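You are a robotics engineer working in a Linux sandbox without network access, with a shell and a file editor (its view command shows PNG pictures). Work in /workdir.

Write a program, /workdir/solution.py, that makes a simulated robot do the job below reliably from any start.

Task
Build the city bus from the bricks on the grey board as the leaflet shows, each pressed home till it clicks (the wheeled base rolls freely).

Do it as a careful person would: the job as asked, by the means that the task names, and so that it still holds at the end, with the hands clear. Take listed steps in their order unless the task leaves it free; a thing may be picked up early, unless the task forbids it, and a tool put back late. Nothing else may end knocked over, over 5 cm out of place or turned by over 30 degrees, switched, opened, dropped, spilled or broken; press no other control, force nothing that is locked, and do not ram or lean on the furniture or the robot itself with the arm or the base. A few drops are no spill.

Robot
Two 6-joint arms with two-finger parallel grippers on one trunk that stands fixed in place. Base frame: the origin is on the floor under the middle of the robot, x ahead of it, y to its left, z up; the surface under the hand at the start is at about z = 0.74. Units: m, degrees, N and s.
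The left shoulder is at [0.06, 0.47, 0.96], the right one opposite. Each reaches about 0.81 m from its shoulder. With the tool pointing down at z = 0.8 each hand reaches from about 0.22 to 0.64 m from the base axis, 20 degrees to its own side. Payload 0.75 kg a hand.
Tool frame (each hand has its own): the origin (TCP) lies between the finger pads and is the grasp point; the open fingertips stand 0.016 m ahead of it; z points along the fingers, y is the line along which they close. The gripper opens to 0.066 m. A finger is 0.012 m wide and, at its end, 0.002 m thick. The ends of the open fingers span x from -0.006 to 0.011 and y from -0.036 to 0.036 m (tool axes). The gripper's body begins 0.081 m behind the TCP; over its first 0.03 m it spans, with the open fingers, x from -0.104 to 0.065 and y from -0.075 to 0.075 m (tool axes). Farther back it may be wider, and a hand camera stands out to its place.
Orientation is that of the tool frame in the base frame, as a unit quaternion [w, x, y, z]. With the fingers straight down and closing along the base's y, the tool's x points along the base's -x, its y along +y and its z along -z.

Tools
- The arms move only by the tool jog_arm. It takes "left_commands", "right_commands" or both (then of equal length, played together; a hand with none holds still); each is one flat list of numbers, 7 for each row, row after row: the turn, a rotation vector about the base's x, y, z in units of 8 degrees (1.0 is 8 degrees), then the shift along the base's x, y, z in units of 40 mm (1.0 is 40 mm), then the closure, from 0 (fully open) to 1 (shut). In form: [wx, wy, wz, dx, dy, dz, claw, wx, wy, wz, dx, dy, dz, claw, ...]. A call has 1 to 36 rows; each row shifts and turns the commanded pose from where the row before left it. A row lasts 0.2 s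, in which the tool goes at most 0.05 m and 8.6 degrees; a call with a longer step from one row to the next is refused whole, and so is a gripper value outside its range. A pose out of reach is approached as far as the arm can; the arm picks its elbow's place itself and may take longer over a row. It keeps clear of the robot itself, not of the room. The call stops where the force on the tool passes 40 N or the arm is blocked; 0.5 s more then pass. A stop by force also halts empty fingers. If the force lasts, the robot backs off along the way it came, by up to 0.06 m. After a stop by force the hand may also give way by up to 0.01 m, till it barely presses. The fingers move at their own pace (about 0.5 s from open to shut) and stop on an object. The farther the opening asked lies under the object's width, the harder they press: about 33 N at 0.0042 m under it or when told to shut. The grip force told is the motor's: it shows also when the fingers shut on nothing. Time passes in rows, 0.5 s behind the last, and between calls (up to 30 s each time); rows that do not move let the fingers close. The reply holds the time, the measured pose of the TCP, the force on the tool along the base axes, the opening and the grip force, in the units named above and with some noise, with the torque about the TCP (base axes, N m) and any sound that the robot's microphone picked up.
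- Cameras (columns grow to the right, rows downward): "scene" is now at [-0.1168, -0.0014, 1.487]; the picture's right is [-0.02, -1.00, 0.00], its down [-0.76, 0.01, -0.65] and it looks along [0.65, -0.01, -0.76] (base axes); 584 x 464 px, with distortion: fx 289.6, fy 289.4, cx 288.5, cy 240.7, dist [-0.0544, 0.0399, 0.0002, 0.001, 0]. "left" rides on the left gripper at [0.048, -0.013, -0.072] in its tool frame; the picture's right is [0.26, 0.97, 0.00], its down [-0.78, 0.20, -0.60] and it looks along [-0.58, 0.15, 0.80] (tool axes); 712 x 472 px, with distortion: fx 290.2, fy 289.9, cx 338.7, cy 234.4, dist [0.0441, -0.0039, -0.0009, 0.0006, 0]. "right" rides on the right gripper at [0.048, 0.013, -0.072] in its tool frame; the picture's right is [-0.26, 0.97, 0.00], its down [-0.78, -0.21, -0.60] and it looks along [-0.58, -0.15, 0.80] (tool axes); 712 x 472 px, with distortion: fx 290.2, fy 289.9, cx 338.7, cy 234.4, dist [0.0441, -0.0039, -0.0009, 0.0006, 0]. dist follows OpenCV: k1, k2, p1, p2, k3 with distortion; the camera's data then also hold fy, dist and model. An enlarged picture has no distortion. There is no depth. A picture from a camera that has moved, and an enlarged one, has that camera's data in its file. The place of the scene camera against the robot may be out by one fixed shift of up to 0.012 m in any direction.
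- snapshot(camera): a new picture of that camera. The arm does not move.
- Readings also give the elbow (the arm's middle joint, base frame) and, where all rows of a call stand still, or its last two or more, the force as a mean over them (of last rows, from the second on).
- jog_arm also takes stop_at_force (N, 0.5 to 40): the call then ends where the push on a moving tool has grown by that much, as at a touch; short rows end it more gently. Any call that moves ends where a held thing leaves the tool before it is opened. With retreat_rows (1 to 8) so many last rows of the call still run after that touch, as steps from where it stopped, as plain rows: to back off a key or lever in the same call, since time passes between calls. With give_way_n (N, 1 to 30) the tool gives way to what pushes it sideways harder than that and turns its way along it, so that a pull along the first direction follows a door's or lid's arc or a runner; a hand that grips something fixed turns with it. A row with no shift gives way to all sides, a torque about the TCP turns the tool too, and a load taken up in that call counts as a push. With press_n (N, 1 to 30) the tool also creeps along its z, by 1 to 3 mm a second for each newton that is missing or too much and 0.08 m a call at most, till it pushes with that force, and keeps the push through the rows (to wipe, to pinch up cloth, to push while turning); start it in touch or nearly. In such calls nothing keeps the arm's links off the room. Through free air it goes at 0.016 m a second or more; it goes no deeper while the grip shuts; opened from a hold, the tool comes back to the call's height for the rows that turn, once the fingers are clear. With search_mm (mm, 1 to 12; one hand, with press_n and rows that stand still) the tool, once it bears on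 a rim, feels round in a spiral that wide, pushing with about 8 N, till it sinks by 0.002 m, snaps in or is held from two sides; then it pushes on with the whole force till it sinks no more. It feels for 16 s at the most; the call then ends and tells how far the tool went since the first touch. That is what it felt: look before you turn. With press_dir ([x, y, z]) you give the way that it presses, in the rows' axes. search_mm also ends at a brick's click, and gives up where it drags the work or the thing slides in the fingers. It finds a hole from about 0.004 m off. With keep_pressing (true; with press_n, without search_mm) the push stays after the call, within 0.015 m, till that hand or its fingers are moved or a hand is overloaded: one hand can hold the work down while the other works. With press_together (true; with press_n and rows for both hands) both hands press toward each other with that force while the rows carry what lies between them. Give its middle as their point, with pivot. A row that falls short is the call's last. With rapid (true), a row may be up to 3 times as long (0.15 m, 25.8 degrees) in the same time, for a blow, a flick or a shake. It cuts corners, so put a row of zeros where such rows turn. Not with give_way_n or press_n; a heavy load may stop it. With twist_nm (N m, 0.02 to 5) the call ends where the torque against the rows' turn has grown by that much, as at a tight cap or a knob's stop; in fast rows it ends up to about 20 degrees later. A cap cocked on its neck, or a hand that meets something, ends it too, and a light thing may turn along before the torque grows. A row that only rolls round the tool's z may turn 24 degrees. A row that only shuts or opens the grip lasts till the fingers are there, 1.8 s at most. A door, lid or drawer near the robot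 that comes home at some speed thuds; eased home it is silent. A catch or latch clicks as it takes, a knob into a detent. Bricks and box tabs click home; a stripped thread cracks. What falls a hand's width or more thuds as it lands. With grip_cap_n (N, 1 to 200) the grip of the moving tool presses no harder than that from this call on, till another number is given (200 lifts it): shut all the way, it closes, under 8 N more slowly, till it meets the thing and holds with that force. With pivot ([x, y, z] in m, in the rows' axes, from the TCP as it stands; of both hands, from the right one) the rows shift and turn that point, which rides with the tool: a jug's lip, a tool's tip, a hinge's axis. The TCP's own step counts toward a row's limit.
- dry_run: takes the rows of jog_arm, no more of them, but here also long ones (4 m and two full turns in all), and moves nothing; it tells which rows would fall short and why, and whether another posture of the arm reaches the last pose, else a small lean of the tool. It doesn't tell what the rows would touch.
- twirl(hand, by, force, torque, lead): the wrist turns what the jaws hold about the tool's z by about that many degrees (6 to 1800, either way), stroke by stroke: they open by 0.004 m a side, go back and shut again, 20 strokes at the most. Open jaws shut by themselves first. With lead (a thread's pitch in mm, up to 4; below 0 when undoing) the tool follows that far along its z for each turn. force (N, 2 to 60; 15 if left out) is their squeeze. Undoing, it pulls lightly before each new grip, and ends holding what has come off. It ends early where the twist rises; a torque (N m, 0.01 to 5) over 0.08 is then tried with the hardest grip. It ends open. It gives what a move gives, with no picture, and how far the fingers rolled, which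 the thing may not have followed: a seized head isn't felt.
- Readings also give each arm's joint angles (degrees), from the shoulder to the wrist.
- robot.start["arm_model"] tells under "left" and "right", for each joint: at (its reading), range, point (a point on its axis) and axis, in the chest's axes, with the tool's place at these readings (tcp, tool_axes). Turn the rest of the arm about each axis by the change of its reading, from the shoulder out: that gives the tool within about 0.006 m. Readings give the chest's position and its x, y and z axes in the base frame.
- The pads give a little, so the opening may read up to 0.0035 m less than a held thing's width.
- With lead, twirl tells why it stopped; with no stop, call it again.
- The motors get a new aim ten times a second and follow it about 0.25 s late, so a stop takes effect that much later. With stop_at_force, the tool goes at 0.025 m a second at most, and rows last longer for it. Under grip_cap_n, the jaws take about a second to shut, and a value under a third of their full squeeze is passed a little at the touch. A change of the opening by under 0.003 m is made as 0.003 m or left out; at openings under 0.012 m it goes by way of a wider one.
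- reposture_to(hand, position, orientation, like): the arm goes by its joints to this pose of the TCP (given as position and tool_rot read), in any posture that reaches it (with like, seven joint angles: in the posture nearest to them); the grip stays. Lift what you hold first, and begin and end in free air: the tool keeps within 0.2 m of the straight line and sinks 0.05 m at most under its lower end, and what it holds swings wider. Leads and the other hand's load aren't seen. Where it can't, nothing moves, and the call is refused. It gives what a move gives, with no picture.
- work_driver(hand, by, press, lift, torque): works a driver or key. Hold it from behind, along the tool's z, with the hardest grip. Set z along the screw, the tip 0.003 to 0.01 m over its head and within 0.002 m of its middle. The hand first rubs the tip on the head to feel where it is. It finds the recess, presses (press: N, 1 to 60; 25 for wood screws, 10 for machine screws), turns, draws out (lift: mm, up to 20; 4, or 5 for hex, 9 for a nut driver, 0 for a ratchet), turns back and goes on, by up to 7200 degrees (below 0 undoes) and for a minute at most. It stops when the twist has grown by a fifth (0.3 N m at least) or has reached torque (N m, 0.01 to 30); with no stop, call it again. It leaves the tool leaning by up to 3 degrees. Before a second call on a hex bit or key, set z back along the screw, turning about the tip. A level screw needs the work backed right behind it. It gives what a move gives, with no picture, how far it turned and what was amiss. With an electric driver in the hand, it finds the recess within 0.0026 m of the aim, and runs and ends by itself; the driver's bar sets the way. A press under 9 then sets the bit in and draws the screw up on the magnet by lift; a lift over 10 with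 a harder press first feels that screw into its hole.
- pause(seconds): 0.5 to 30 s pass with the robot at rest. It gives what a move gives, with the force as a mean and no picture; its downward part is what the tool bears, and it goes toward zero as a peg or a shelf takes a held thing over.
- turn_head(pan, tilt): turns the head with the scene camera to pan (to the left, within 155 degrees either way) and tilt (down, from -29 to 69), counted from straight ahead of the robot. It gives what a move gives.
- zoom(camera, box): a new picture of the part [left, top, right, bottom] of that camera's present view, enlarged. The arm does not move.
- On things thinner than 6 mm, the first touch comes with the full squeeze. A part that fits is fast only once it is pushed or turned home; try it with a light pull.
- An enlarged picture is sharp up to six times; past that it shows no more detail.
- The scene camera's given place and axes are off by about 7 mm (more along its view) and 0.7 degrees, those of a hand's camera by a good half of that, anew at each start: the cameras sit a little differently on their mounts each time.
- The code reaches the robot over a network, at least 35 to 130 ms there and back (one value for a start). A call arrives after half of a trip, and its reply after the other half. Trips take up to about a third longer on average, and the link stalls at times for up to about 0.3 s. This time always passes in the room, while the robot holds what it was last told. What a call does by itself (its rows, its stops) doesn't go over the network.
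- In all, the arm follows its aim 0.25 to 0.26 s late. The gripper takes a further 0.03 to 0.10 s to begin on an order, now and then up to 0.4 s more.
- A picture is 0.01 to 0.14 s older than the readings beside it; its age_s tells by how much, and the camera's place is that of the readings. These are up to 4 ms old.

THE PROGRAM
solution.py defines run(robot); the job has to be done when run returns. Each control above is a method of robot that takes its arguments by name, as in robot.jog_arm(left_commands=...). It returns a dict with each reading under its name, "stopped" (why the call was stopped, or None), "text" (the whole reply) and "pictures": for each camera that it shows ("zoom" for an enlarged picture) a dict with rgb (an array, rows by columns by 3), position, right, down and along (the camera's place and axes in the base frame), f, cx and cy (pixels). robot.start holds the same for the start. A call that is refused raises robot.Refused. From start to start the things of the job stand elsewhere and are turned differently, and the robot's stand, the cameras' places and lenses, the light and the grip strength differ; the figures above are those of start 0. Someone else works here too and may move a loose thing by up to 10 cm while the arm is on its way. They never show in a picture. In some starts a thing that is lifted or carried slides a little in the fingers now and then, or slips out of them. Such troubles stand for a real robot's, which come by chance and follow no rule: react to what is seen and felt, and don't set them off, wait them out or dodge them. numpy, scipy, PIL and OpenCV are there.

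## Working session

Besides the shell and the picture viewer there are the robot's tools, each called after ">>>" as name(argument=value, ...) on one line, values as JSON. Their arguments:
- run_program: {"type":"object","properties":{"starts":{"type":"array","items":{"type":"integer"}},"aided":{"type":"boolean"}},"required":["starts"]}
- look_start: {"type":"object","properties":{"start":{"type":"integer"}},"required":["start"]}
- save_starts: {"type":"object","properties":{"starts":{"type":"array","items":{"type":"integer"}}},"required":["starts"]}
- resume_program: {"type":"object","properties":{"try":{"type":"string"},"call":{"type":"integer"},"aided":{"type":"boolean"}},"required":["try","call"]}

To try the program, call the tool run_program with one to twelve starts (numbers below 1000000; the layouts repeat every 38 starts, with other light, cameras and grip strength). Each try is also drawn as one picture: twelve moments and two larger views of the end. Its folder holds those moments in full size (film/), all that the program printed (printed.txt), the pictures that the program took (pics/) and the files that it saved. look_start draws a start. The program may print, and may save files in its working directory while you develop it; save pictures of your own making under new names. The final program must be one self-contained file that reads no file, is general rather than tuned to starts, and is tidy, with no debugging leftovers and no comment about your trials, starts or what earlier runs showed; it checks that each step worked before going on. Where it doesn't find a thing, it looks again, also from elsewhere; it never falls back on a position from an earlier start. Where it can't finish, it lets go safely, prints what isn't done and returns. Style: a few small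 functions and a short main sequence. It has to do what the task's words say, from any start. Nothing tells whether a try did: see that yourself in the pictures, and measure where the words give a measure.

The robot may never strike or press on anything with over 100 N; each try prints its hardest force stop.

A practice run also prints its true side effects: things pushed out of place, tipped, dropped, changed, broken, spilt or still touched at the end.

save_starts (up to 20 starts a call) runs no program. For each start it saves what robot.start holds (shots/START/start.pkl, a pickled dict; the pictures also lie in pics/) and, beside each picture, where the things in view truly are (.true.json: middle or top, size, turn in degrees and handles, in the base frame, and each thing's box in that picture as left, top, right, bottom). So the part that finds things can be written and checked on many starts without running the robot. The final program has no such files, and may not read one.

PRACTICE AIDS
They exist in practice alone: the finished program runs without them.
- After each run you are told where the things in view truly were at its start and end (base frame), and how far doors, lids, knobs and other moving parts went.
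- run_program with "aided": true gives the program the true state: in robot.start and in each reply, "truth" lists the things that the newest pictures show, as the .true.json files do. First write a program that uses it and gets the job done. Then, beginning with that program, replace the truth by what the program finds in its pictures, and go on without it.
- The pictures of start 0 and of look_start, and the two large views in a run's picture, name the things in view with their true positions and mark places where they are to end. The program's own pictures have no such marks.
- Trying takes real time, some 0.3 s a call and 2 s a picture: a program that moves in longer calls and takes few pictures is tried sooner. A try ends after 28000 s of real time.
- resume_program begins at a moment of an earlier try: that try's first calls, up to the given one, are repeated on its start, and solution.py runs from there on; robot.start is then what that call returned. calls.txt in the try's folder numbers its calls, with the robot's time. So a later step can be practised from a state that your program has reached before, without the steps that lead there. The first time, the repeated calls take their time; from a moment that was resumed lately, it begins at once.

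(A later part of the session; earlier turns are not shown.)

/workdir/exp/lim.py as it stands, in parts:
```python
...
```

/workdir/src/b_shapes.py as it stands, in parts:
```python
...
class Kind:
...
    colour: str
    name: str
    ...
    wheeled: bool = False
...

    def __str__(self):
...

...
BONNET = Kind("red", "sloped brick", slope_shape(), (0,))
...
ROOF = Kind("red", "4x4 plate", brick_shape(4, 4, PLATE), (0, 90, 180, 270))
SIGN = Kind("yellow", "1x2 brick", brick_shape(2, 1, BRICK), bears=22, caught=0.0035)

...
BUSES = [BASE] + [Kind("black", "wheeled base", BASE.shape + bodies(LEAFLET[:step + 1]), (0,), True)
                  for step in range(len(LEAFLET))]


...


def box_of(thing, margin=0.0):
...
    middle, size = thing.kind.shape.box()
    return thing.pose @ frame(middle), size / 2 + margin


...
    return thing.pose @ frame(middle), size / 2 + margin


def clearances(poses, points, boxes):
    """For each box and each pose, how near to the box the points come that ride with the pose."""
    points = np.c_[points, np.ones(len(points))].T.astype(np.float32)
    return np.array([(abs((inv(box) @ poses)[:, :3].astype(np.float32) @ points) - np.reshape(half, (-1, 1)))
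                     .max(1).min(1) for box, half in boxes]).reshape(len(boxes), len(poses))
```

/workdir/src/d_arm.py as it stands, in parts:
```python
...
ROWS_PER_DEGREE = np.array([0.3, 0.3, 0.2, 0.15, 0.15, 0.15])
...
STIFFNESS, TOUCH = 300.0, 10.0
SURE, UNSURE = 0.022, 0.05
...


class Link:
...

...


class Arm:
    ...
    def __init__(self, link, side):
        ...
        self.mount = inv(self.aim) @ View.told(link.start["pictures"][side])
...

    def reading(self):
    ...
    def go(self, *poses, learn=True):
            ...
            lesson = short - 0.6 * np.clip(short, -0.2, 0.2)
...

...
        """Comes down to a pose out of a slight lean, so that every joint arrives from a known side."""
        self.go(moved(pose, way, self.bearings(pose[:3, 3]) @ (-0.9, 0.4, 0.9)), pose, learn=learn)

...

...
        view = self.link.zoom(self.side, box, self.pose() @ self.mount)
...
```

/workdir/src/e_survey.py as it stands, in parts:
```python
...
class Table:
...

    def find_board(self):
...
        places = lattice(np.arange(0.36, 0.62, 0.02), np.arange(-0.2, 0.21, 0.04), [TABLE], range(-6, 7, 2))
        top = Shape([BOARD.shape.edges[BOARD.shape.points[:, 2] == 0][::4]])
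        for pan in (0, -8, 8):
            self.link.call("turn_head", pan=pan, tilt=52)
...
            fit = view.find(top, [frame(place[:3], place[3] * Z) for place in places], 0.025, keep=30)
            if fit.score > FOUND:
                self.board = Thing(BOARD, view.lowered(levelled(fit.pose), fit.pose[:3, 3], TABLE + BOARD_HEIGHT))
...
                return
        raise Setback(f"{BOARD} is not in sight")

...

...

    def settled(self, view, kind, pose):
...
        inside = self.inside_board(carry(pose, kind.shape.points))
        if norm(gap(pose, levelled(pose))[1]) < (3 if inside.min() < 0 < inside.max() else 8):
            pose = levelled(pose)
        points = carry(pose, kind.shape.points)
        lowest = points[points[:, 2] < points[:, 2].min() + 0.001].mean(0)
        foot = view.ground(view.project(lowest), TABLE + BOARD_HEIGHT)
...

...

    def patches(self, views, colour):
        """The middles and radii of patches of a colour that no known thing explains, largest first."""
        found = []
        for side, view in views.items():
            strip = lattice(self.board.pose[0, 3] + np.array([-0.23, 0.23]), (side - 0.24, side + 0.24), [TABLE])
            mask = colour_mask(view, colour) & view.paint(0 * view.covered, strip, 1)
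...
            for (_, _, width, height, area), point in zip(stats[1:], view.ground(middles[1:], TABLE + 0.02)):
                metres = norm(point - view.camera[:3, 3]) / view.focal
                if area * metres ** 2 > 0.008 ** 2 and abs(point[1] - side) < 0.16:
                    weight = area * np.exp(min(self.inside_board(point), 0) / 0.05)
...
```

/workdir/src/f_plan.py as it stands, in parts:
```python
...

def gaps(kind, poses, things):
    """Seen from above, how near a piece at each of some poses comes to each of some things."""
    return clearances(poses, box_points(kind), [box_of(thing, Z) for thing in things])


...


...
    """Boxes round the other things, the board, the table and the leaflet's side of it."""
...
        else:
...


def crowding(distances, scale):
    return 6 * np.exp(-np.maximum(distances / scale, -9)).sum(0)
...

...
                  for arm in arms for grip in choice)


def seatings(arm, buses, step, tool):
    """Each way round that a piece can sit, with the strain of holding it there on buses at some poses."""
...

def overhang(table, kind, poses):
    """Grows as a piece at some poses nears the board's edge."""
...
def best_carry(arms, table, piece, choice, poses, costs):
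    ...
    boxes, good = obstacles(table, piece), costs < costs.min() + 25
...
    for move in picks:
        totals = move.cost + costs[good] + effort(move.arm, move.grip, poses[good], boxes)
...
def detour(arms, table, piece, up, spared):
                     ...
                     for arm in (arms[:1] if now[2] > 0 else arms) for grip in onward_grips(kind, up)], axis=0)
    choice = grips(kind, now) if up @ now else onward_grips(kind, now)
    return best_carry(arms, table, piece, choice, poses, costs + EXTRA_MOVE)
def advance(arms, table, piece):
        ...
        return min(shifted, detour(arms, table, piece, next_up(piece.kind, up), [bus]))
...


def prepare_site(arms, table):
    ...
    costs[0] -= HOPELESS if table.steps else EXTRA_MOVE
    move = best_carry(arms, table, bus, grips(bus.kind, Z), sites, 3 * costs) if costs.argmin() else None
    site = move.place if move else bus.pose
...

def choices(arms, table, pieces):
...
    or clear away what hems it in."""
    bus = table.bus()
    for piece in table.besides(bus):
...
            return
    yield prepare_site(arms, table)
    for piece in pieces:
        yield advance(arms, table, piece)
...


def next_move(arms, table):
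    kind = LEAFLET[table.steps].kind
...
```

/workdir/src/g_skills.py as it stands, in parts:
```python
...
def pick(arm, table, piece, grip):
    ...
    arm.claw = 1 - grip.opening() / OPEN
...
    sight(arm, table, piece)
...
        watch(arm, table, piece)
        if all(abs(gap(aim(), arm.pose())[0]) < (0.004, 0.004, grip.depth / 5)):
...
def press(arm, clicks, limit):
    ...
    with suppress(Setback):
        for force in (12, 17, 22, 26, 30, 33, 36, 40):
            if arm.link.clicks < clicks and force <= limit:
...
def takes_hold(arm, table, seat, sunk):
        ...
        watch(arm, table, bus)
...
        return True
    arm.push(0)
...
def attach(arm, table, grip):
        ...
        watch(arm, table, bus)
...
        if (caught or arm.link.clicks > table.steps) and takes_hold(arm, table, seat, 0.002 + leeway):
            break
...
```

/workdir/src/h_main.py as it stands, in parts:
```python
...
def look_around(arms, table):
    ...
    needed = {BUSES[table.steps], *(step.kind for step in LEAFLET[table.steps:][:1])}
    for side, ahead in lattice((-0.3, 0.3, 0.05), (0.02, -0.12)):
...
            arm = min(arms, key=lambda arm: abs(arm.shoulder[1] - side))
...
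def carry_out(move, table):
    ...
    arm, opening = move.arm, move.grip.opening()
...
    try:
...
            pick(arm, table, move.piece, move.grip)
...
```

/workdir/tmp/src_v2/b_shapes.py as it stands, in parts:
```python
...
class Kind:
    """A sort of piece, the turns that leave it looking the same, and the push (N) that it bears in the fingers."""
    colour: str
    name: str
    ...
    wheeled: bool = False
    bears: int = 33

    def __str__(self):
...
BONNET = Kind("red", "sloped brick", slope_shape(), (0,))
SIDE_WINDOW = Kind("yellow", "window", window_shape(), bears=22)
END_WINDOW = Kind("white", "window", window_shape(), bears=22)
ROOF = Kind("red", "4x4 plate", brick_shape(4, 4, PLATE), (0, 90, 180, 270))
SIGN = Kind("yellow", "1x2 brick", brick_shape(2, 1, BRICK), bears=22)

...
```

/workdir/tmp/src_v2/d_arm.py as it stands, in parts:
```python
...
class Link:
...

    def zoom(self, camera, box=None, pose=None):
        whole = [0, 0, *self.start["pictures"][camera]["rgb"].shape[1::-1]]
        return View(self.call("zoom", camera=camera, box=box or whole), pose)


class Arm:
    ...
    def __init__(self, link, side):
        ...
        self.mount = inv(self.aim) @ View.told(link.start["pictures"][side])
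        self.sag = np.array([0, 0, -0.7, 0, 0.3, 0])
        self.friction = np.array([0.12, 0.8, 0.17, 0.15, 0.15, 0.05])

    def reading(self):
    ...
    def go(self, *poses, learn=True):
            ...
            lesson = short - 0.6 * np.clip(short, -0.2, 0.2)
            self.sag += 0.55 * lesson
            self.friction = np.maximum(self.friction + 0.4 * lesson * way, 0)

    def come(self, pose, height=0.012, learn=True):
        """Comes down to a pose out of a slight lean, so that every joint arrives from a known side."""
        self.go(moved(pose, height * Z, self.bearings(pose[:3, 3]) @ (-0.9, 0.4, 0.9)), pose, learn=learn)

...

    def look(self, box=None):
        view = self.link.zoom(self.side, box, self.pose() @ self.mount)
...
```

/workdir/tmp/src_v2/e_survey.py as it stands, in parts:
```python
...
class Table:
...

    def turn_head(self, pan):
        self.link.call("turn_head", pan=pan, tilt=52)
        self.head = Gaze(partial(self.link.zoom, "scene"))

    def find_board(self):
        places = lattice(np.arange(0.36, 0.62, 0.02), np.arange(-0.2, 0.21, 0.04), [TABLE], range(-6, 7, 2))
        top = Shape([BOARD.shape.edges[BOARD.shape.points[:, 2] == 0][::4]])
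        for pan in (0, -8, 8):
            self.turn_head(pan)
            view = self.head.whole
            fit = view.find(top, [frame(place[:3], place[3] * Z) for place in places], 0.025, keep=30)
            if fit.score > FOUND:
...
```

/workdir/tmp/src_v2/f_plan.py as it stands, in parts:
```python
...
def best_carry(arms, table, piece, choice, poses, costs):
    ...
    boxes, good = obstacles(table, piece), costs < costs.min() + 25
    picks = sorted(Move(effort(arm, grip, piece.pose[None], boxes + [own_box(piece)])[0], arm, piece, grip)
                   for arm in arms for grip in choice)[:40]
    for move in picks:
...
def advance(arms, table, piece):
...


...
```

```bash
cd /workdir && cp -r src tmp/src_v2 && cat > tmp/e1.py <<'E'
from ed import sub
f='src/b_shapes.py'
sub(f,'''    """A sort of piece, the turns that leave it looking the same, and the push (N) that it bears in the fingers."""
''','''    """A sort of piece, with the turns that leave it looking the same, the push (N) that it bears in the fingers,
    and the height over its seat below which it has caught the studs."""
''')
sub(f,'''    bears: int = 33
''','''    bears: int = 36
    caught: float = 0.0043
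''')
sub(f,'''SIDE_WINDOW = Kind("yellow", "window", window_shape(), bears=22)
END_WINDOW = Kind("white", "window", window_shape(), bears=22)
''','''SIDE_WINDOW = Kind("yellow", "window", window_shape(), bears=22, caught=0.0035)
END_WINDOW = Kind("white", "window", window_shape(), bears=22, caught=0.0035)
''')
sub(f,'brick_shape(2, 1, BRICK), bears=22)','brick_shape(2, 1, BRICK), bears=22, caught=0.0035)')
sub(f,'''                  for step in range(len(LEAFLET))]

''','''                  for step in range(len(LEAFLET))]


def parts(thing):
    """The single pieces that a thing consists of."""
    if not thing.kind.wheeled:
        return [thing]
    steps = LEAFLET[:BUSES.index(thing.kind)]
    return [Thing(BASE, thing.pose)] + [Thing(step.kind, thing.pose @ step.pose) for step in steps]


def box_of(thing, margin=0.0):
    """A box as its pose and its half sizes."""
    middle, size = thing.kind.shape.box()
    return thing.pose @ frame(middle), size / 2 + margin


def handle_of(thing, margin=0.0):
    middle, size = thing.kind.handle()
    return thing.pose @ frame(middle), size / 2 + margin


def clearances(poses, points, boxes):
    """For each box and each pose, how near to the box the points come that ride with the pose."""
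    points = np.c_[points, np.ones(len(points))].T.astype(np.float32)
    return np.array([(abs((inv(box) @ poses)[:, :3].astype(np.float32) @ points) - np.reshape(half, (-1, 1)))
                     .max(1).min(1) for box, half in boxes]).reshape(len(boxes), len(poses))

''')

f='src/d_arm.py'
sub(f,'''STIFFNESS, TOUCH''','''SAG = np.array([0, -1.25, -0.35, 0, 0, 0])
FRICTION = np.array([0.15, 0.9, 0.34, 0.18, 0.21, 0.1])
STIFFNESS, TOUCH''')
sub(f,'''    def zoom(self, camera, box=None, pose=None):
        whole = [0, 0, *self.start["pictures"][camera]["rgb"].shape[1::-1]]
        return View(self.call("zoom", camera=camera, box=box or whole), pose)
''','''    def zoom(self, camera, box=WHOLE, pose=None):
        size = self.start["pictures"][camera]["rgb"].shape[1::-1]
        return View(self.call("zoom", camera=camera, box=np.minimum(box, size + size).tolist()), pose)
''')
sub(f,'SURE, UNSURE = 0.022, 0.05\n','SURE, UNSURE = 0.022, 0.05\nWHOLE = (0, 0, np.inf, np.inf)\n')
sub(f,'def look(self, box=None):','def look(self, box=WHOLE):')
sub(f,'''        self.sag = np.array([0, 0, -0.7, 0, 0.3, 0])
        self.friction = np.array([0.12, 0.8, 0.17, 0.15, 0.15, 0.05])
''','''        self.sag, self.friction = SAG, FRICTION
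''')
sub(f,'''            self.sag += 0.55 * lesson
            self.friction = np.maximum(self.friction + 0.4 * lesson * way, 0)

    def come(self, pose, height=0.012, learn=True):''','''            friction = np.clip(self.friction + 0.3 * lesson * way, 0.9 * FRICTION - 0.04, 1.1 * FRICTION + 0.06)
            self.sag, self.friction = self.sag + 0.95 * lesson - (friction - self.friction) * way, friction

    def come(self, pose, way=0.012 * Z, learn=True):''')
sub(f,'self.go(moved(pose, height * Z, self','self.go(moved(pose, way, self')

f='src/e_survey.py'
sub(f,'''    def turn_head(self, pan):
        self.link.call("turn_head", pan=pan, tilt=52)
        self.head = Gaze(partial(self.link.zoom, "scene"))

    def find_board(self):
''','''    def find_board(self):
        """Finds the board and, by its known height, corrects the place of the head's camera."""
''')
sub(f,'''            self.turn_head(pan)
            view = self.head.whole
''','''            self.link.call("turn_head", pan=pan, tilt=52)
            view = self.link.zoom("scene")
''')
sub(f,'''TABLE + BOARD_HEIGHT))
                return
''','''TABLE + BOARD_HEIGHT))
                camera = moved(view.camera, gap(fit.pose, self.board.pose)[0])
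                self.head = Gaze(partial(self.link.zoom, "scene", pose=camera))
                return
''')
s=open(f).read(); a=s.index('    def settled('); 
s=s[:a]+'''    def perches(self, view, pose, points):
        """The poses along the line of sight in which some points would lie on top of the bus."""
        way = np.array([view.lowered(pose, carry(pose, points.mean(0)), TABLE + height)
                        for height in np.arange(0.17, 0.03, -0.001)])
        for bus in [thing for thing in self.things if thing.kind.wheeled]:
            touches = clearances(way, points, [box_of(part) for part in parts(bus)]).min(0) < 0
            balances = clearances(way, [points.mean(0)], [handle_of(bus, Z + 0.006)])[0] < 0
            yield from way[touches & balances & ~np.roll(touches, 1)]

    def settled(self, view, kind, pose):
        """A fitted piece, slid along the line of sight to where it rests on the board, the table or the bus."""
        inside = self.inside_board(carry(pose, kind.shape.points))
        if norm(gap(pose, levelled(pose))[1]) < (3 if inside.min() < 0 < inside.max() else 8):
            pose = levelled(pose)
        points = carry(pose, kind.shape.points)
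        lowest = points[points[:, 2] < points[:, 2].min() + 0.001].mean(0)
        foot = view.ground(view.project(lowest), TABLE + BOARD_HEIGHT)
        rests = [view.lowered(pose, lowest, TABLE + BOARD_HEIGHT * (self.inside_board(foot) > 0)),
                 *self.perches(view, pose, kind.shape.points)]
        return Thing(kind, min(rests, key=lambda rest: norm(gap(pose, rest)[0])))

    def explained(self, view, colour):
        """What the known things take up in a picture; of the bus, only its pieces of a colour, bar the roof."""
        mask = 0 * view.covered
        for thing in sorted(self.things, key=lambda thing: not thing.kind.wheeled):
            for part in parts(thing):
                if (counts := part is thing or part.kind.colour == colour) or part.kind is ROOF:
                    view.paint(mask, part.body().points, int(counts))
        return widened(mask, 3)

    def patches(self, views, colour):
        """The middles and radii of patches of a colour that no known thing explains, largest first."""
        found = []
        for side, view in views.items():
            strip = lattice(self.board.pose[0, 3] + np.array([-0.23, 0.23]), (side - 0.24, side + 0.24), [TABLE])
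            mask = colour_mask(view, colour) & view.paint(0 * view.covered, strip, 1)
            _, _, stats, middles = cv2.connectedComponentsWithStats(mask & ~view.covered & ~self.explained(view, colour))
            for (_, _, width, height, area), point in zip(stats[1:], view.ground(middles[1:], TABLE + 0.02)):
                metres = norm(point - view.camera[:3, 3]) / view.focal
                if area * metres ** 2 > 0.008 ** 2 and abs(point[1] - side) < 0.16:
                    weight = area * np.exp(min(self.inside_board(point), 0) / 0.05)
                    found.append((weight, point, max(width, height) * metres / 2))
        return [patch[1:] for patch in sorted(found, key=lambda patch: -patch[0])]

    def recognise(self, view, guesses, reach):
        """Notes the piece that fits best, of some guesses (kind, poses); the leaflet's print must not pass."""
        colour, others = guesses[0][0].colour, bodies(self.things)
        view.covered |= self.explained(view, colour)
        part = view.within(widened(colour_mask(view, colour), 12)) if colour in HUES else view
        fit, kind = max(((part.find(kind.shape, poses, reach, others, min(2 * len(poses), 5 + 7 * kind.wheeled)), kind)
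                         for kind, poses in guesses), key=lambda match: match[0])
        thing = self.settled(view, kind, fit.pose)
        past_board = thing.middle()[0] > self.board.body().points[:, 0].max()
        if found := fit.score > FOUND + 0.15 * past_board - 0.08 * (kind in BUSES[1:]):
            self.things.append(thing)
        return found

    def inspect(self, gaze, kinds, point, radius):
        """Tries some kinds on a patch, lying on the table or on top of the bus."""
        view = gaze.at(point, 0.28)
        spots = [frame(point), *self.perches(view, frame(point), 0.008 * lattice(*[range(-3, 4)] * 2, (-1, 1)))]
        guesses = [(kind, poses) for kind in kinds for spot in spots for poses in resting_poses(kind, spot[:3, 3])]
        return self.recognise(view, guesses, np.clip(0.6 * radius, 0.025, 0.05))

    def survey(self, gaze, doubted=()):
        """Finds the missing pieces: the doubted ones first where they last lay, then all by their colours."""
        ahead, middle, _ = self.board.pose[:3, 3]
        views = {side: gaze.at((ahead, side, TABLE), 0.56) for side in middle + np.arange(-0.45, 0.5, 0.3)}
        self.things = [thing for thing in self.things if thing not in doubted]
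        for thing in sorted(doubted, key=lambda thing: thing.pose[0, 3]):
            view = views[min(views, key=lambda side: abs(side - thing.pose[1, 3]))]
            fit = view.refine(thing.kind.shape, thing.pose, bodies(self.things), [1])
            if fit.score > FOUND and not thing.kind.wheeled:
                self.things.append(thing)
            else:
                self.recognise(gaze.at(thing.middle(), 0.28), [(thing.kind, [thing.pose])], 0.025)
        for colour in ("black", "blue", "red", "yellow", "white"):
            passed = 0
            while kinds := {kind for kind in self.missing() if kind.colour == colour}:
                patches = self.patches(views, colour)[passed:8]
                if not patches:
                    break
                passed += not self.inspect(gaze, kinds, *patches[0])


'''
open(f,'w').write(s)

f='src/f_plan.py'
s=open(f).read(); a=s.index('def box_of('); b=s.index('def crowding(')
s=s[:a]+'''def gaps(kind, poses, things):
    """Seen from above, how near a piece at each of some poses comes to each of some things."""
    return clearances(poses, box_points(kind), [box_of(thing, Z) for thing in things])


def apart(piece, other):
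    return gaps(piece.kind, piece.pose[None], [other]).item()


def obstacles(table, piece):
    """Boxes round the other things, the board, the table and the leaflet's side of it."""
    boxes = [(frame((0, 0, TABLE - 1)), 1), (table.board.pose @ frame(1.275 * X), 1), box_of(table.board)]
    for thing in table.besides(piece):
        if apart(piece, thing) < 0.012:
            boxes += [box_of(part) for part in parts(thing)]
        else:
            boxes.append(box_of(thing, 0.012 if thing.kind.wheeled else 0.004))
    return boxes


'''+s[b:]
a=s.rindex('def gaps('); b=s.index('def overhang(')
s=s[:a]+s[b:]
open(f,'w').write(s)
sub(f,'''def seatings(''','''def takings(arms, table, piece, choice):
    """Each arm with each of some grips on a piece where it lies, the easiest first."""
    boxes = obstacles(table, piece) + [handle_of(part) for part in parts(piece)]
    return sorted(Move(effort(arm, grip, piece.pose[None], boxes)[0], arm, piece, grip)
                  for arm in arms for grip in choice)


def seatings(''')
sub(f,'''    picks = sorted(Move(effort(arm, grip, piece.pose[None], boxes + [own_box(piece)])[0], arm, piece, grip)
                   for arm in arms for grip in choice)[:40]
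''','''    picks = takings(arms, table, piece, list(choice))[:40]
''')
sub(f,'choice = list(grips(kind, now)) if up @ now','choice = grips(kind, now) if up @ now')
sub(f,'''    boxes, step = obstacles(table, piece) + [own_box(piece)], LEAFLET[table.steps]
    return min(shifted, *(Move(effort(arms[0], grip, piece.pose[None], boxes)[0]
                               + seating_strain(arms[0], bus.pose, step, grip), arms[0], piece, grip)
                          for grip in onward_grips(piece.kind, up)))
''','''    direct = takings(arms[:1], table, piece, onward_grips(piece.kind, up))
    for move in direct:
        move.cost += seating_strain(move.arm, bus.pose, LEAFLET[table.steps], move.grip)
    return min(shifted, *direct)
''')
sub(f,'bus, list(grips(bus.kind, Z)), sites, 3 * costs)','bus, grips(bus.kind, Z), sites, 3 * costs)')
s=open(f).read(); a=s.index('def choices('); b=s.index('def next_move(')
s=s[:a]+'''def choices(arms, table, pieces):
    """Moves in the order of preference: take off what has fallen on the bus, ready the site, get on with a piece,
    or clear away what hems it in."""
    bus = table.bus()
    for piece in table.besides(bus):
        if piece.middle()[2] > TABLE + DECK and apart(piece, bus) < 0:
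            yield detour(arms, table, piece, uppermost(piece.pose), [bus])
            return
    yield prepare_site(arms, table)
    for piece in pieces:
        yield advance(arms, table, piece)
    for piece, other in itertools.product(pieces, table.besides(bus) + [bus]):
        if other is not piece and apart(piece, other) < ELBOW_ROOM:
            yield detour(arms, table, other, uppermost(other.pose), [piece] + [bus] * (other is not bus))


'''+s[b:]
open(f,'w').write(s)

f='src/g_skills.py'
sub(f,'''    height, surveyed = piece.body().points[:, 2].max() + 0.006 - carry(aim(), TIP)[2], piece.pose
    travel(arm, table, standoff(moved(aim(), (height - 0.02) * Z)))
    sight(arm, table, piece)
    for _ in range(6):
        hover(arm, table, piece, aim, height * Z)
        arm.come(aim(), height, learn=False)
''','''    surveyed, up = piece.pose, piece.pose[:3, :3] @ uppermost(piece.pose)
    way = up * (((piece.body().points - carry(aim(), TIP)) @ up).max() + 0.006)
    travel(arm, table, standoff(moved(aim(), way - 0.02 * Z)))
    sight(arm, table, piece)
    for nudge in (0, 0, 0.0008, -0.0008, 0.0014, -0.0014):
        hover(arm, table, piece, aim, way)
        arm.come(aim() @ frame(nudge * Y), way, learn=False)
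''')
sub(f,'(12, 17, 22, 26, 30, 33, 36)','(12, 17, 22, 26, 30, 33, 36, 40)')
sub(f,'''    if misfit(arm, bus, seat)[:, 2].mean() < sunk:
''','''    if misfit(arm, bus, seat)[:, 2].mean() < sunk and norm(gap(arm.held()[0].pose, bus.pose @ seat)[1]) < 4:
''')
sub(f,'''errors, leeway = misfit(arm, bus, seat), 0.00012 * attempt
        engaged = norm(errors[:, :2], axis=1).max() < 0.0011 + leeway and errors[:, 2].mean() < 0.0045 + leeway
        if (engaged or''','''errors, leeway = misfit(arm, bus, seat), 0.0001 * attempt
        caught = max(norm(errors[:, :2], axis=1).max() - 0.0012, errors[:, 2].mean() - step.kind.caught) < leeway
        if (caught or''')
sub(f,'0.0028 + leeway','0.002 + leeway')

f='src/h_main.py'
sub(f,'''lattice((0.3, -0.3, 0.05), (-0.12, 0.02)):
        if not needed <= {thing.kind for thing in table.things}:''','''lattice((-0.3, 0.3, 0.05), (0.02, -0.12)):
        if needed & set(table.missing()):''')
sub(f,'''    try:
        with outing(arm, table, move.piece.pose, opening):''','''    refuge = move.place if move.piece.body().points[:, 2].min() > TABLE + BRICK else move.piece.pose
    try:
        with outing(arm, table, refuge, opening):''')
E
python tmp/e1.py 2>&1 || PYTHONPATH=. python tmp/e1.py; ./mk.sh exp/dbg.py exp/lim.py
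```

```text
1444 solution.py
```

```bash
cd /workdir && head -c 600 runs/015_start10/pics/644_zoom.json; echo; sed -n '1,12p' runs/015_start10/calls.txt | cut -c1-200; grep -n "zoom" runs/015_start10/calls.txt | grep scene | awk '{print $1}' | tr '\n' ' ' | tail -c 700; ls runs/015_start10/pics | wc -l; wc -l runs/015_start10/calls.txt; ls runs/015_start10/pics | head -20
```

```text
{"position": [-0.1194, -0.0001, 1.4837], "right": [-0.0011, -1.0, 0.0], "down": [-0.7874, 0.0009, -0.6165], "along": [0.6165, -0.0007, -0.7874], "f": 1948.3, "cx": 132.7, "cy": 244.5, "age_s": 0.071}
1 1.8 s reposture_to
2 1.9 s zoom
3 4.4 s reposture_to
4 4.5 s zoom
5 6.3 s turn_head
6 6.4 s zoom
7 8.0 s zoom
8 8.1 s zoom
9 8.3 s zoom
10 8.4 s zoom
11 8.6 s zoom
12 12.3 s zoom
530
607 runs/015_start10/calls.txt
000_left.json
000_left.png
000_right.json
000_right.png
000_scene.json
000_scene.png
002_zoom.json
002_zoom.png
004_zoom.json
004_zoom.png
007_zoom.json
007_zoom.png
008_zoom.json
008_zoom.png
009_zoom.json
009_zoom.png
010_zoom.json
010_zoom.png
011_zoom.json
011_zoom.png
```

```bash
cd /workdir && cat >> dev.py <<'E'
def surveys(run):
    """groups of consecutive scene zooms of a run"""
    G=[]; last=-9
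    for j in sorted(glob.glob(rundir(run)+'/pics/*_zoom.json'),key=lambda j:int(j.split('/')[-1].split('_')[0])):
        d=json.load(open(j)); n=int(j.split('/')[-1].split('_')[0])
        if d['position'][2]>1.4:
            if n>last+1: G.append([])
            G[-1].append(dict(d,file=j[:-4]+'png')); last=n
    return G
class FakeRun(Fake):
    Refused=KeyError
    def __init__(s,run): s.start=pickle.load(open('/workdir/shots/0/start.pkl','rb')); s.G=surveys(run); s.n=0; s.use(0); s.W=s.P[0]
    def use(s,i): s.P=([s.W] if i else [])+[dict(d,rgb=cv2.imread(d['file'])[:,:,::-1].copy()) for d in s.G[i]]
E
cat > tmp/t22.py <<'E'
# t22.py run:survey:steps ...
exec(open('dev.py').read())
f0=View.find; S=[]
def f1(s,*a,**k): r=f0(s,*a,**k); S.append('%.2f/%d'%(r.score,max(r.merit,-999))); return r
View.find=f1
s0=Table.settled; D=[]
def s1(s,v,k,p): r=s0(s,v,k,p); D.append('%s%.0f'%(k.colour[:3],1000*(p-r.pose)[2,3])); return r
Table.settled=s1
ims=[]
for a in sys.argv[1:]:
    run,i,st=a.split(':'); R=FakeRun(run); T=Table(Link(R)); T.find_board(); R.use(int(i)); T.steps=int(st); t=time.time(); S.clear(); D.clear(); T.survey(T.head)
    print(a,len(R.G),'t%.0f'%(time.time()-t),'missing',[str(k) for k in T.missing()],' '.join(S)[:300],'|',' '.join(D))
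    print('    ',[(str(t.kind)[4:9],(t.pose[:3,3]*1000).round().tolist()) for t in T.things if t.pose[2,3]>.76 or t.kind.wheeled])
    v=T.head.at(T.bus().middle(),.3); im=None
    for th in T.things: im=draw(v,th.kind.shape,th.pose,im,bodies(T.besides(th)),up=1,col=(0,255,0) if th.kind.wheeled else (255,255,0))
    ims.append(im)
    arms=[Arm(T.link,h) for h in('right','left')]
    if T.steps<10: m=next_move(arms,T); print('    move',m.arm.side,m.piece.kind,'%.0f'%m.cost,'z',m.piece.pose[2,3].round(3),'bother',m.grip.bother,None if m.place is None else mm(m.place))
grid(ims,min(3,len(ims)))
E
python tmp/t22.py 015_start10:14:7 015_start12:13:7 015_start12:15:7 015_start19:-1:8
```

```text
015_start10:14:7 30 t30 missing ['the black wheeled base'] 0.35/8 0.24/-293 0.75/332 0.69/93 0.69/93 0.88/129 0.73/308 0.45/21 0.45/21 0.79/111 0.58/35 0.55/21 0.55/26 0.55/18 | bla-4 bla-42 red0 red-2 yel8
     []Traceback (most recent call last):
  File "/workdir/tmp/t22.py", line 14, in <module>
    v=T.head.at(T.bus().middle(),.3); im=None
                ~~~~~^^
  File "/workdir/src/e_survey.py", line 72, in bus
    raise Setback(f"{BASE} is not in sight")
Setback: the black wheeled base is not in sight
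```

View /workdir/tmp/a.png

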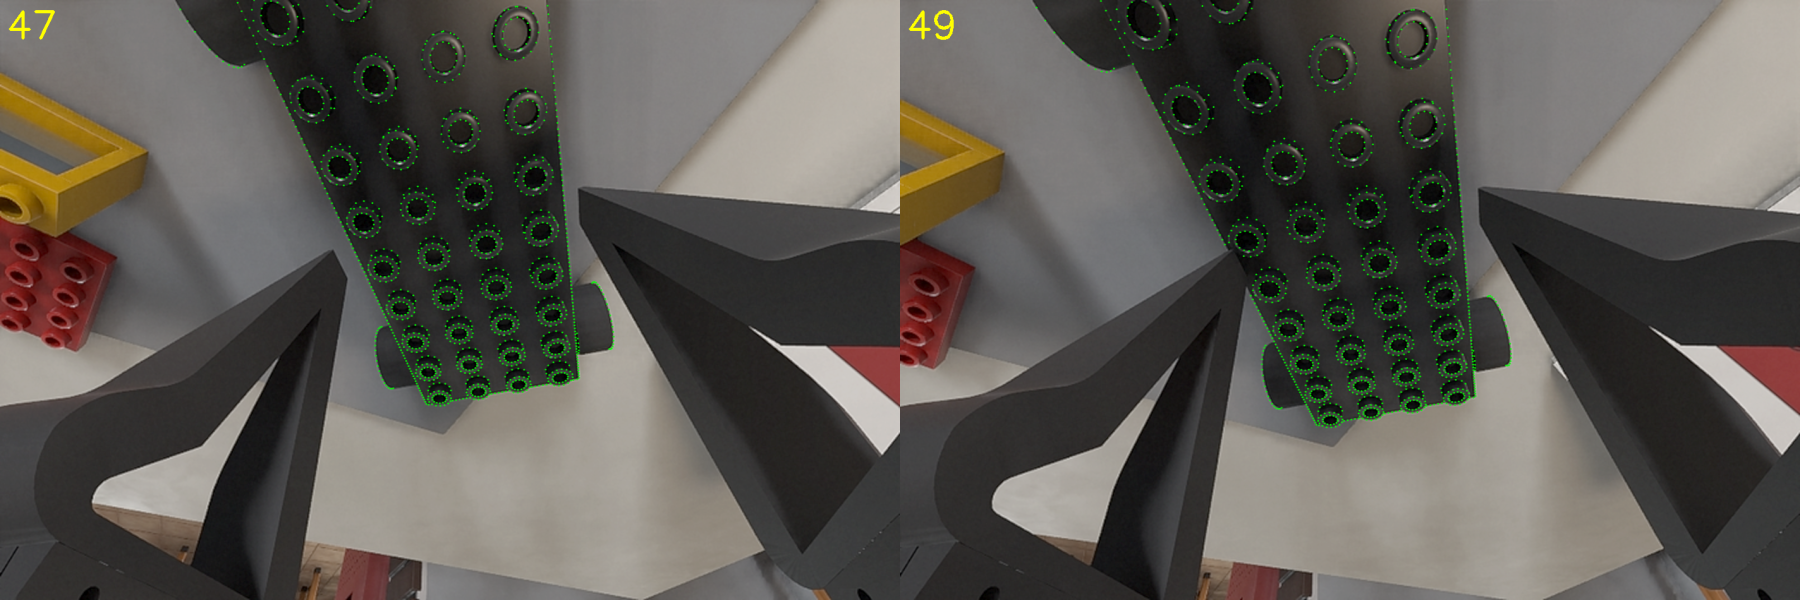

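```bash
cd /workdir && sed -i 's/if n>last+1: G.append/if n>last+3: G.append/' dev.py && python - <<'E'
exec(open('dev.py').read())
for r in ('015_start10','015_start12','015_start19'):
    print(r,[(i,g[0]['file'][-12:-9],len(g)) for i,g in enumerate(surveys(r))])
E
```

```text
015_start10 [(0, '007', 16), (1, '063', 5), (2, '093', 5), (3, '123', 5), (4, '159', 5), (5, '193', 5), (6, '233', 5), (7, '267', 5), (8, '297', 5), (9, '329', 5), (10, '360', 5), (11, '387', 6), (12, '418', 5), (13, '450', 6), (14, '486', 5), (15, '507', 6), (16, '537', 6), (17, '575', 6), (18, '606', 6), (19, '639', 6)]
015_start12 [(0, '007', 16), (1, '112', 5), (2, '159', 5), (3, '190', 5), (4, '225', 6), (5, '261', 5), (6, '296', 5), (7, '326', 5), (8, '360', 5), (9, '391', 7), (10, '423', 5), (11, '456', 5), (12, '495', 5), (13, '518', 5), (14, '544', 5), (15, '576', 5), (16, '602', 7), (17, '630', 6), (18, '663', 7), (19, '677', 5)]
015_start19 [(0, '007', 16), (1, '066', 5), (2, '103', 5), (3, '137', 6), (4, '174', 5), (5, '223', 5), (6, '267', 5), (7, '296', 5), (8, '326', 5), (9, '353', 5), (10, '397', 5), (11, '428', 6), (12, '462', 5), (13, '498', 5), (14, '525', 5), (15, '547', 6), (16, '557', 5), (17, '567', 5), (18, '576', 5)]
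```

```bash
cd /workdir && python tmp/t22.py 015_start10:15:7 015_start12:16:7 015_start12:18:7 015_start19:15:8 015_start10:19:7 015_start10:14:7 2>&1 | tail -22
```

```text
015_start10:15:7 20 t23 missing [] 0.67/842 0.59/0 0.01/-10 0.00/-27 0.64/0 0.76/341 0.34/-11 0.34/-11 0.84/126 0.78/362 0.67/74 0.67/74 0.93/143 0.74/73 0.53/25 0.53/23 0.79/47 | bla2 red1 red2 yel-7
     [('black', [562.0, -278.0, 746.0]), ('red 4', [535.0, -238.0, 839.0])]
    move right the red 4x4 plate 38 z 0.839 bother 0.5 [ 470.3 -102.2  746. ][ 0.  -0.   0.3]
015_start12:16:7 20 t25 missing [] 0.61/736 0.73/293 0.76/111 0.76/111 0.89/115 0.67/32 0.70/21 0.70/21 0.89/24 0.69/273 0.38/0 0.38/0 0.78/108 0.78/80 0.54/32 0.66/40 0.84/59 | bla-1 red1 red-1 yel-5
     [('black', [564.0, -346.0, 746.0]), ('red 4', [564.0, -391.0, 839.0])]
    move right the red 4x4 plate 37 z 0.839 bother 0.0 [ 395.4 -284.5  746. ][ 0.  -0.  -1.2]
015_start12:18:7 20 t23 missing [] 0.60/722 0.73/314 0.60/66 0.60/67 0.87/125 0.72/6 0.24/-10 0.33/0 0.42/-6 0.67/262 0.30/-13 0.29/-11 0.73/98 0.70/62 0.51/29 0.59/31 0.72/41 | bla0 red-2 red-1 yel-7
     [('black', [564.0, -213.0, 746.0]), ('red 4', [547.0, -257.0, 839.0])]
    move right the red 4x4 plate 37 z 0.839 bother 2.0 [ 394.  -344.5  746. ][ -0.   -0.  178.8]
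015_start19:15:8 19 t34 missing [] 0.18/-489 0.63/879 0.22/-26 0.62/14 0.62/14 0.61/5 0.74/300 0.57/34 0.57/34 0.78/86 0.44/15 0.77/73 0.49/14 0.62/33 | bla40 bla-3 red-3 yel0
     [('black', [497.0, -232.0, 746.0]), ('red 4', [488.0, -204.0, 839.0])]
    move right the red 4x4 plate 35 z 0.839 bother 1.0 [ 328.5 -255.8  746. ][  0.   -0.  177.4]
015_start10:19:7 20 t25 missing [] 0.65/792 0.51/-1 0.00/-11 0.00/-28 0.68/2 0.75/332 0.36/-7 0.36/-7 0.83/123 0.73/316 0.59/65 0.59/65 0.83/118 0.75/73 0.53/25 0.52/19 0.79/46 | bla2 red1 red-0 yel-9
     [('black', [565.0, -281.0, 746.0]), ('red 4', [538.0, -241.0, 839.0])]
    move right the red 4x4 plate 39 z 0.839 bother 0.5 [ 456.9 -462.3  740. ][-0.  -0.  90.3]
015_start10:14:7 20 t22 missing [] 0.77/1120 0.76/341 0.69/93 0.69/93 0.89/130 0.73/311 0.52/42 0.52/42 0.79/112 0.75/72 0.51/22 0.54/24 0.79/47 | bla2 red-0 red-3 yel-8
     [('black', [562.0, -278.0, 746.0])]
    move right the red 4x4 plate 17 z 0.745 bother 0.0 None
```

View /workdir/tmp/a.png

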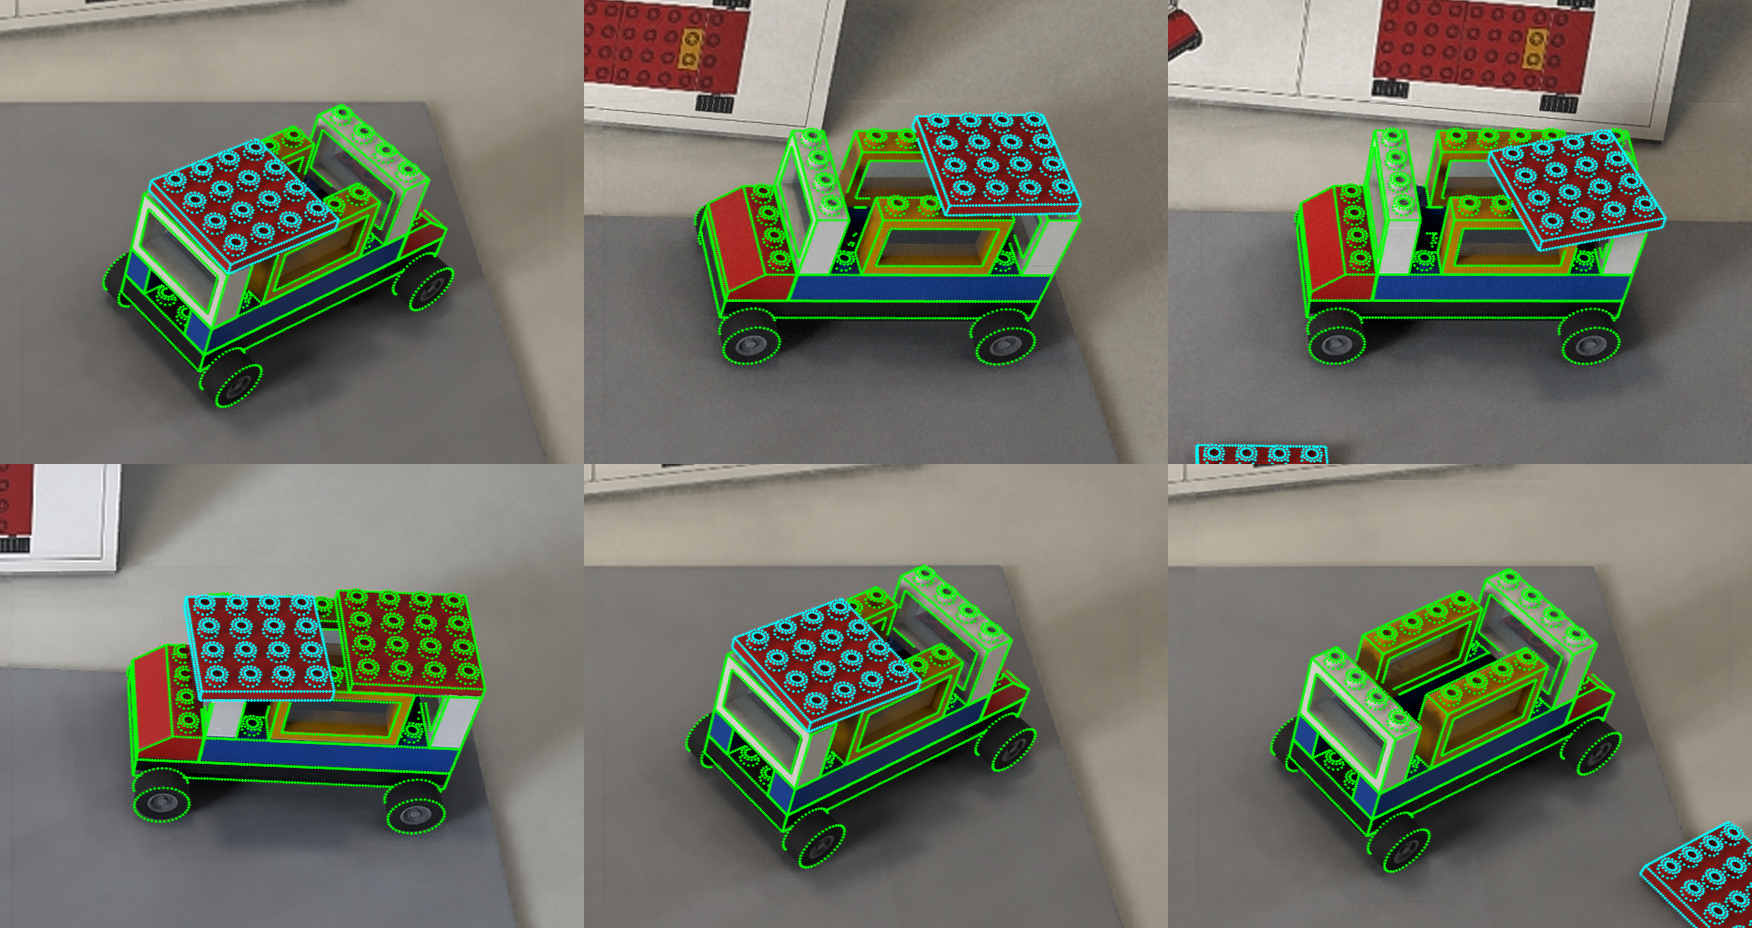

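```bash
cd /workdir && python - <<'E'
from ed import sub
f='src/e_survey.py'
sub(f,'''        if found := fit.score > FOUND + 0.15 * past_board - 0.08 * (kind in BUSES[1:]):
''','''        enough = FOUND + 0.15 * past_board - 0.08 * (kind in BUSES[1:])
        if found := fit.score > enough and fit.merit > 0.045 * len(kind.shape.points):
''')
E
python tmp/t9.py 6 11 12 19 2>&1 | cut -c1-420; ./mk.sh exp/dbg.py exp/lim.py
```

```text
6 board [542.87 -17.48 746.  ] t 1.5 58.6 pics 17 n 11
    again 1.0 11 0.71/720
    red [20, 4, 0] 0/0; blu [18, 5, 0] 0/0; blu [21, 6, 0] 0/0; yel [19, 5, 0] 90/90; red [19, 4, 0] 0/0; red [19, 4, 0] 0/0; whi [21, 6, 0] 0/0; yel [22, 5, 0] 0/0; yel [23, 5, 0] 0/0; whi [24, 7, 0] 0/0; bla [21, 5, 0] 0/0
11 board [483.61  36.74 746.  ] t 1.3 67.7 pics 17 n 11
    again 1.4 11 0.73/762
    red [0, 1, 0] 7/8; blu [1, 0, 0] 0/0; blu [1, 0, 0] 0/0; yel [1, -1, 0] 0/0; red [1, 1, 0] 0/0; yel [1, 0, 0] 90/90; red [1, 0, 0] 0/0; yel [1, 1, 0] 0/0; whi [1, 0, 0] 0/0; bla [2, 0, 0] 0/0; whi [1, 0, 0] 0/0
12 board [474.82 -76.1  746.  ] t 1.4 69.3 pics 17 n 11
    again 1.4 11 0.67/663
    blu [-12, 1, 0] 90/90; blu [-12, -1, 0] 0/0; whi [-12, 0, 0] 0/0; red [-12, -1, 0] 0/0; red [-12, -1, 0] 0/0; yel [-11, -1, 0] 0/0; yel [-13, 0, 0] 0/0; whi [-12, 1, 0] 0/0; yel [-11, 0, 0] 0/0; red [-12, 0, 0] 0/0; bla [-12, 0, 0] 0/0
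19 board [417.33  41.8  746.  ] t 1.4 71.7 pics 17 n 11
    again 1.5 11 0.72/770
    yel [-10, 16, 0] 90/90; yel [-14, 15, 0] 0/0; whi [-7, 16, 0] 0/0; blu [-9, 16, 0] 0/0; red [-15, 15, 0] 0/0; blu [-16, 15, 0] 0/0; whi [-10, 15, 0] 0/0; red [-13, 14, 0] 0/0; bla [-15, 13, 0] 0/0; yel [-11, 14, 0] 0/0; red [-10, 13, 0] 0/0
1445 solution.py
```

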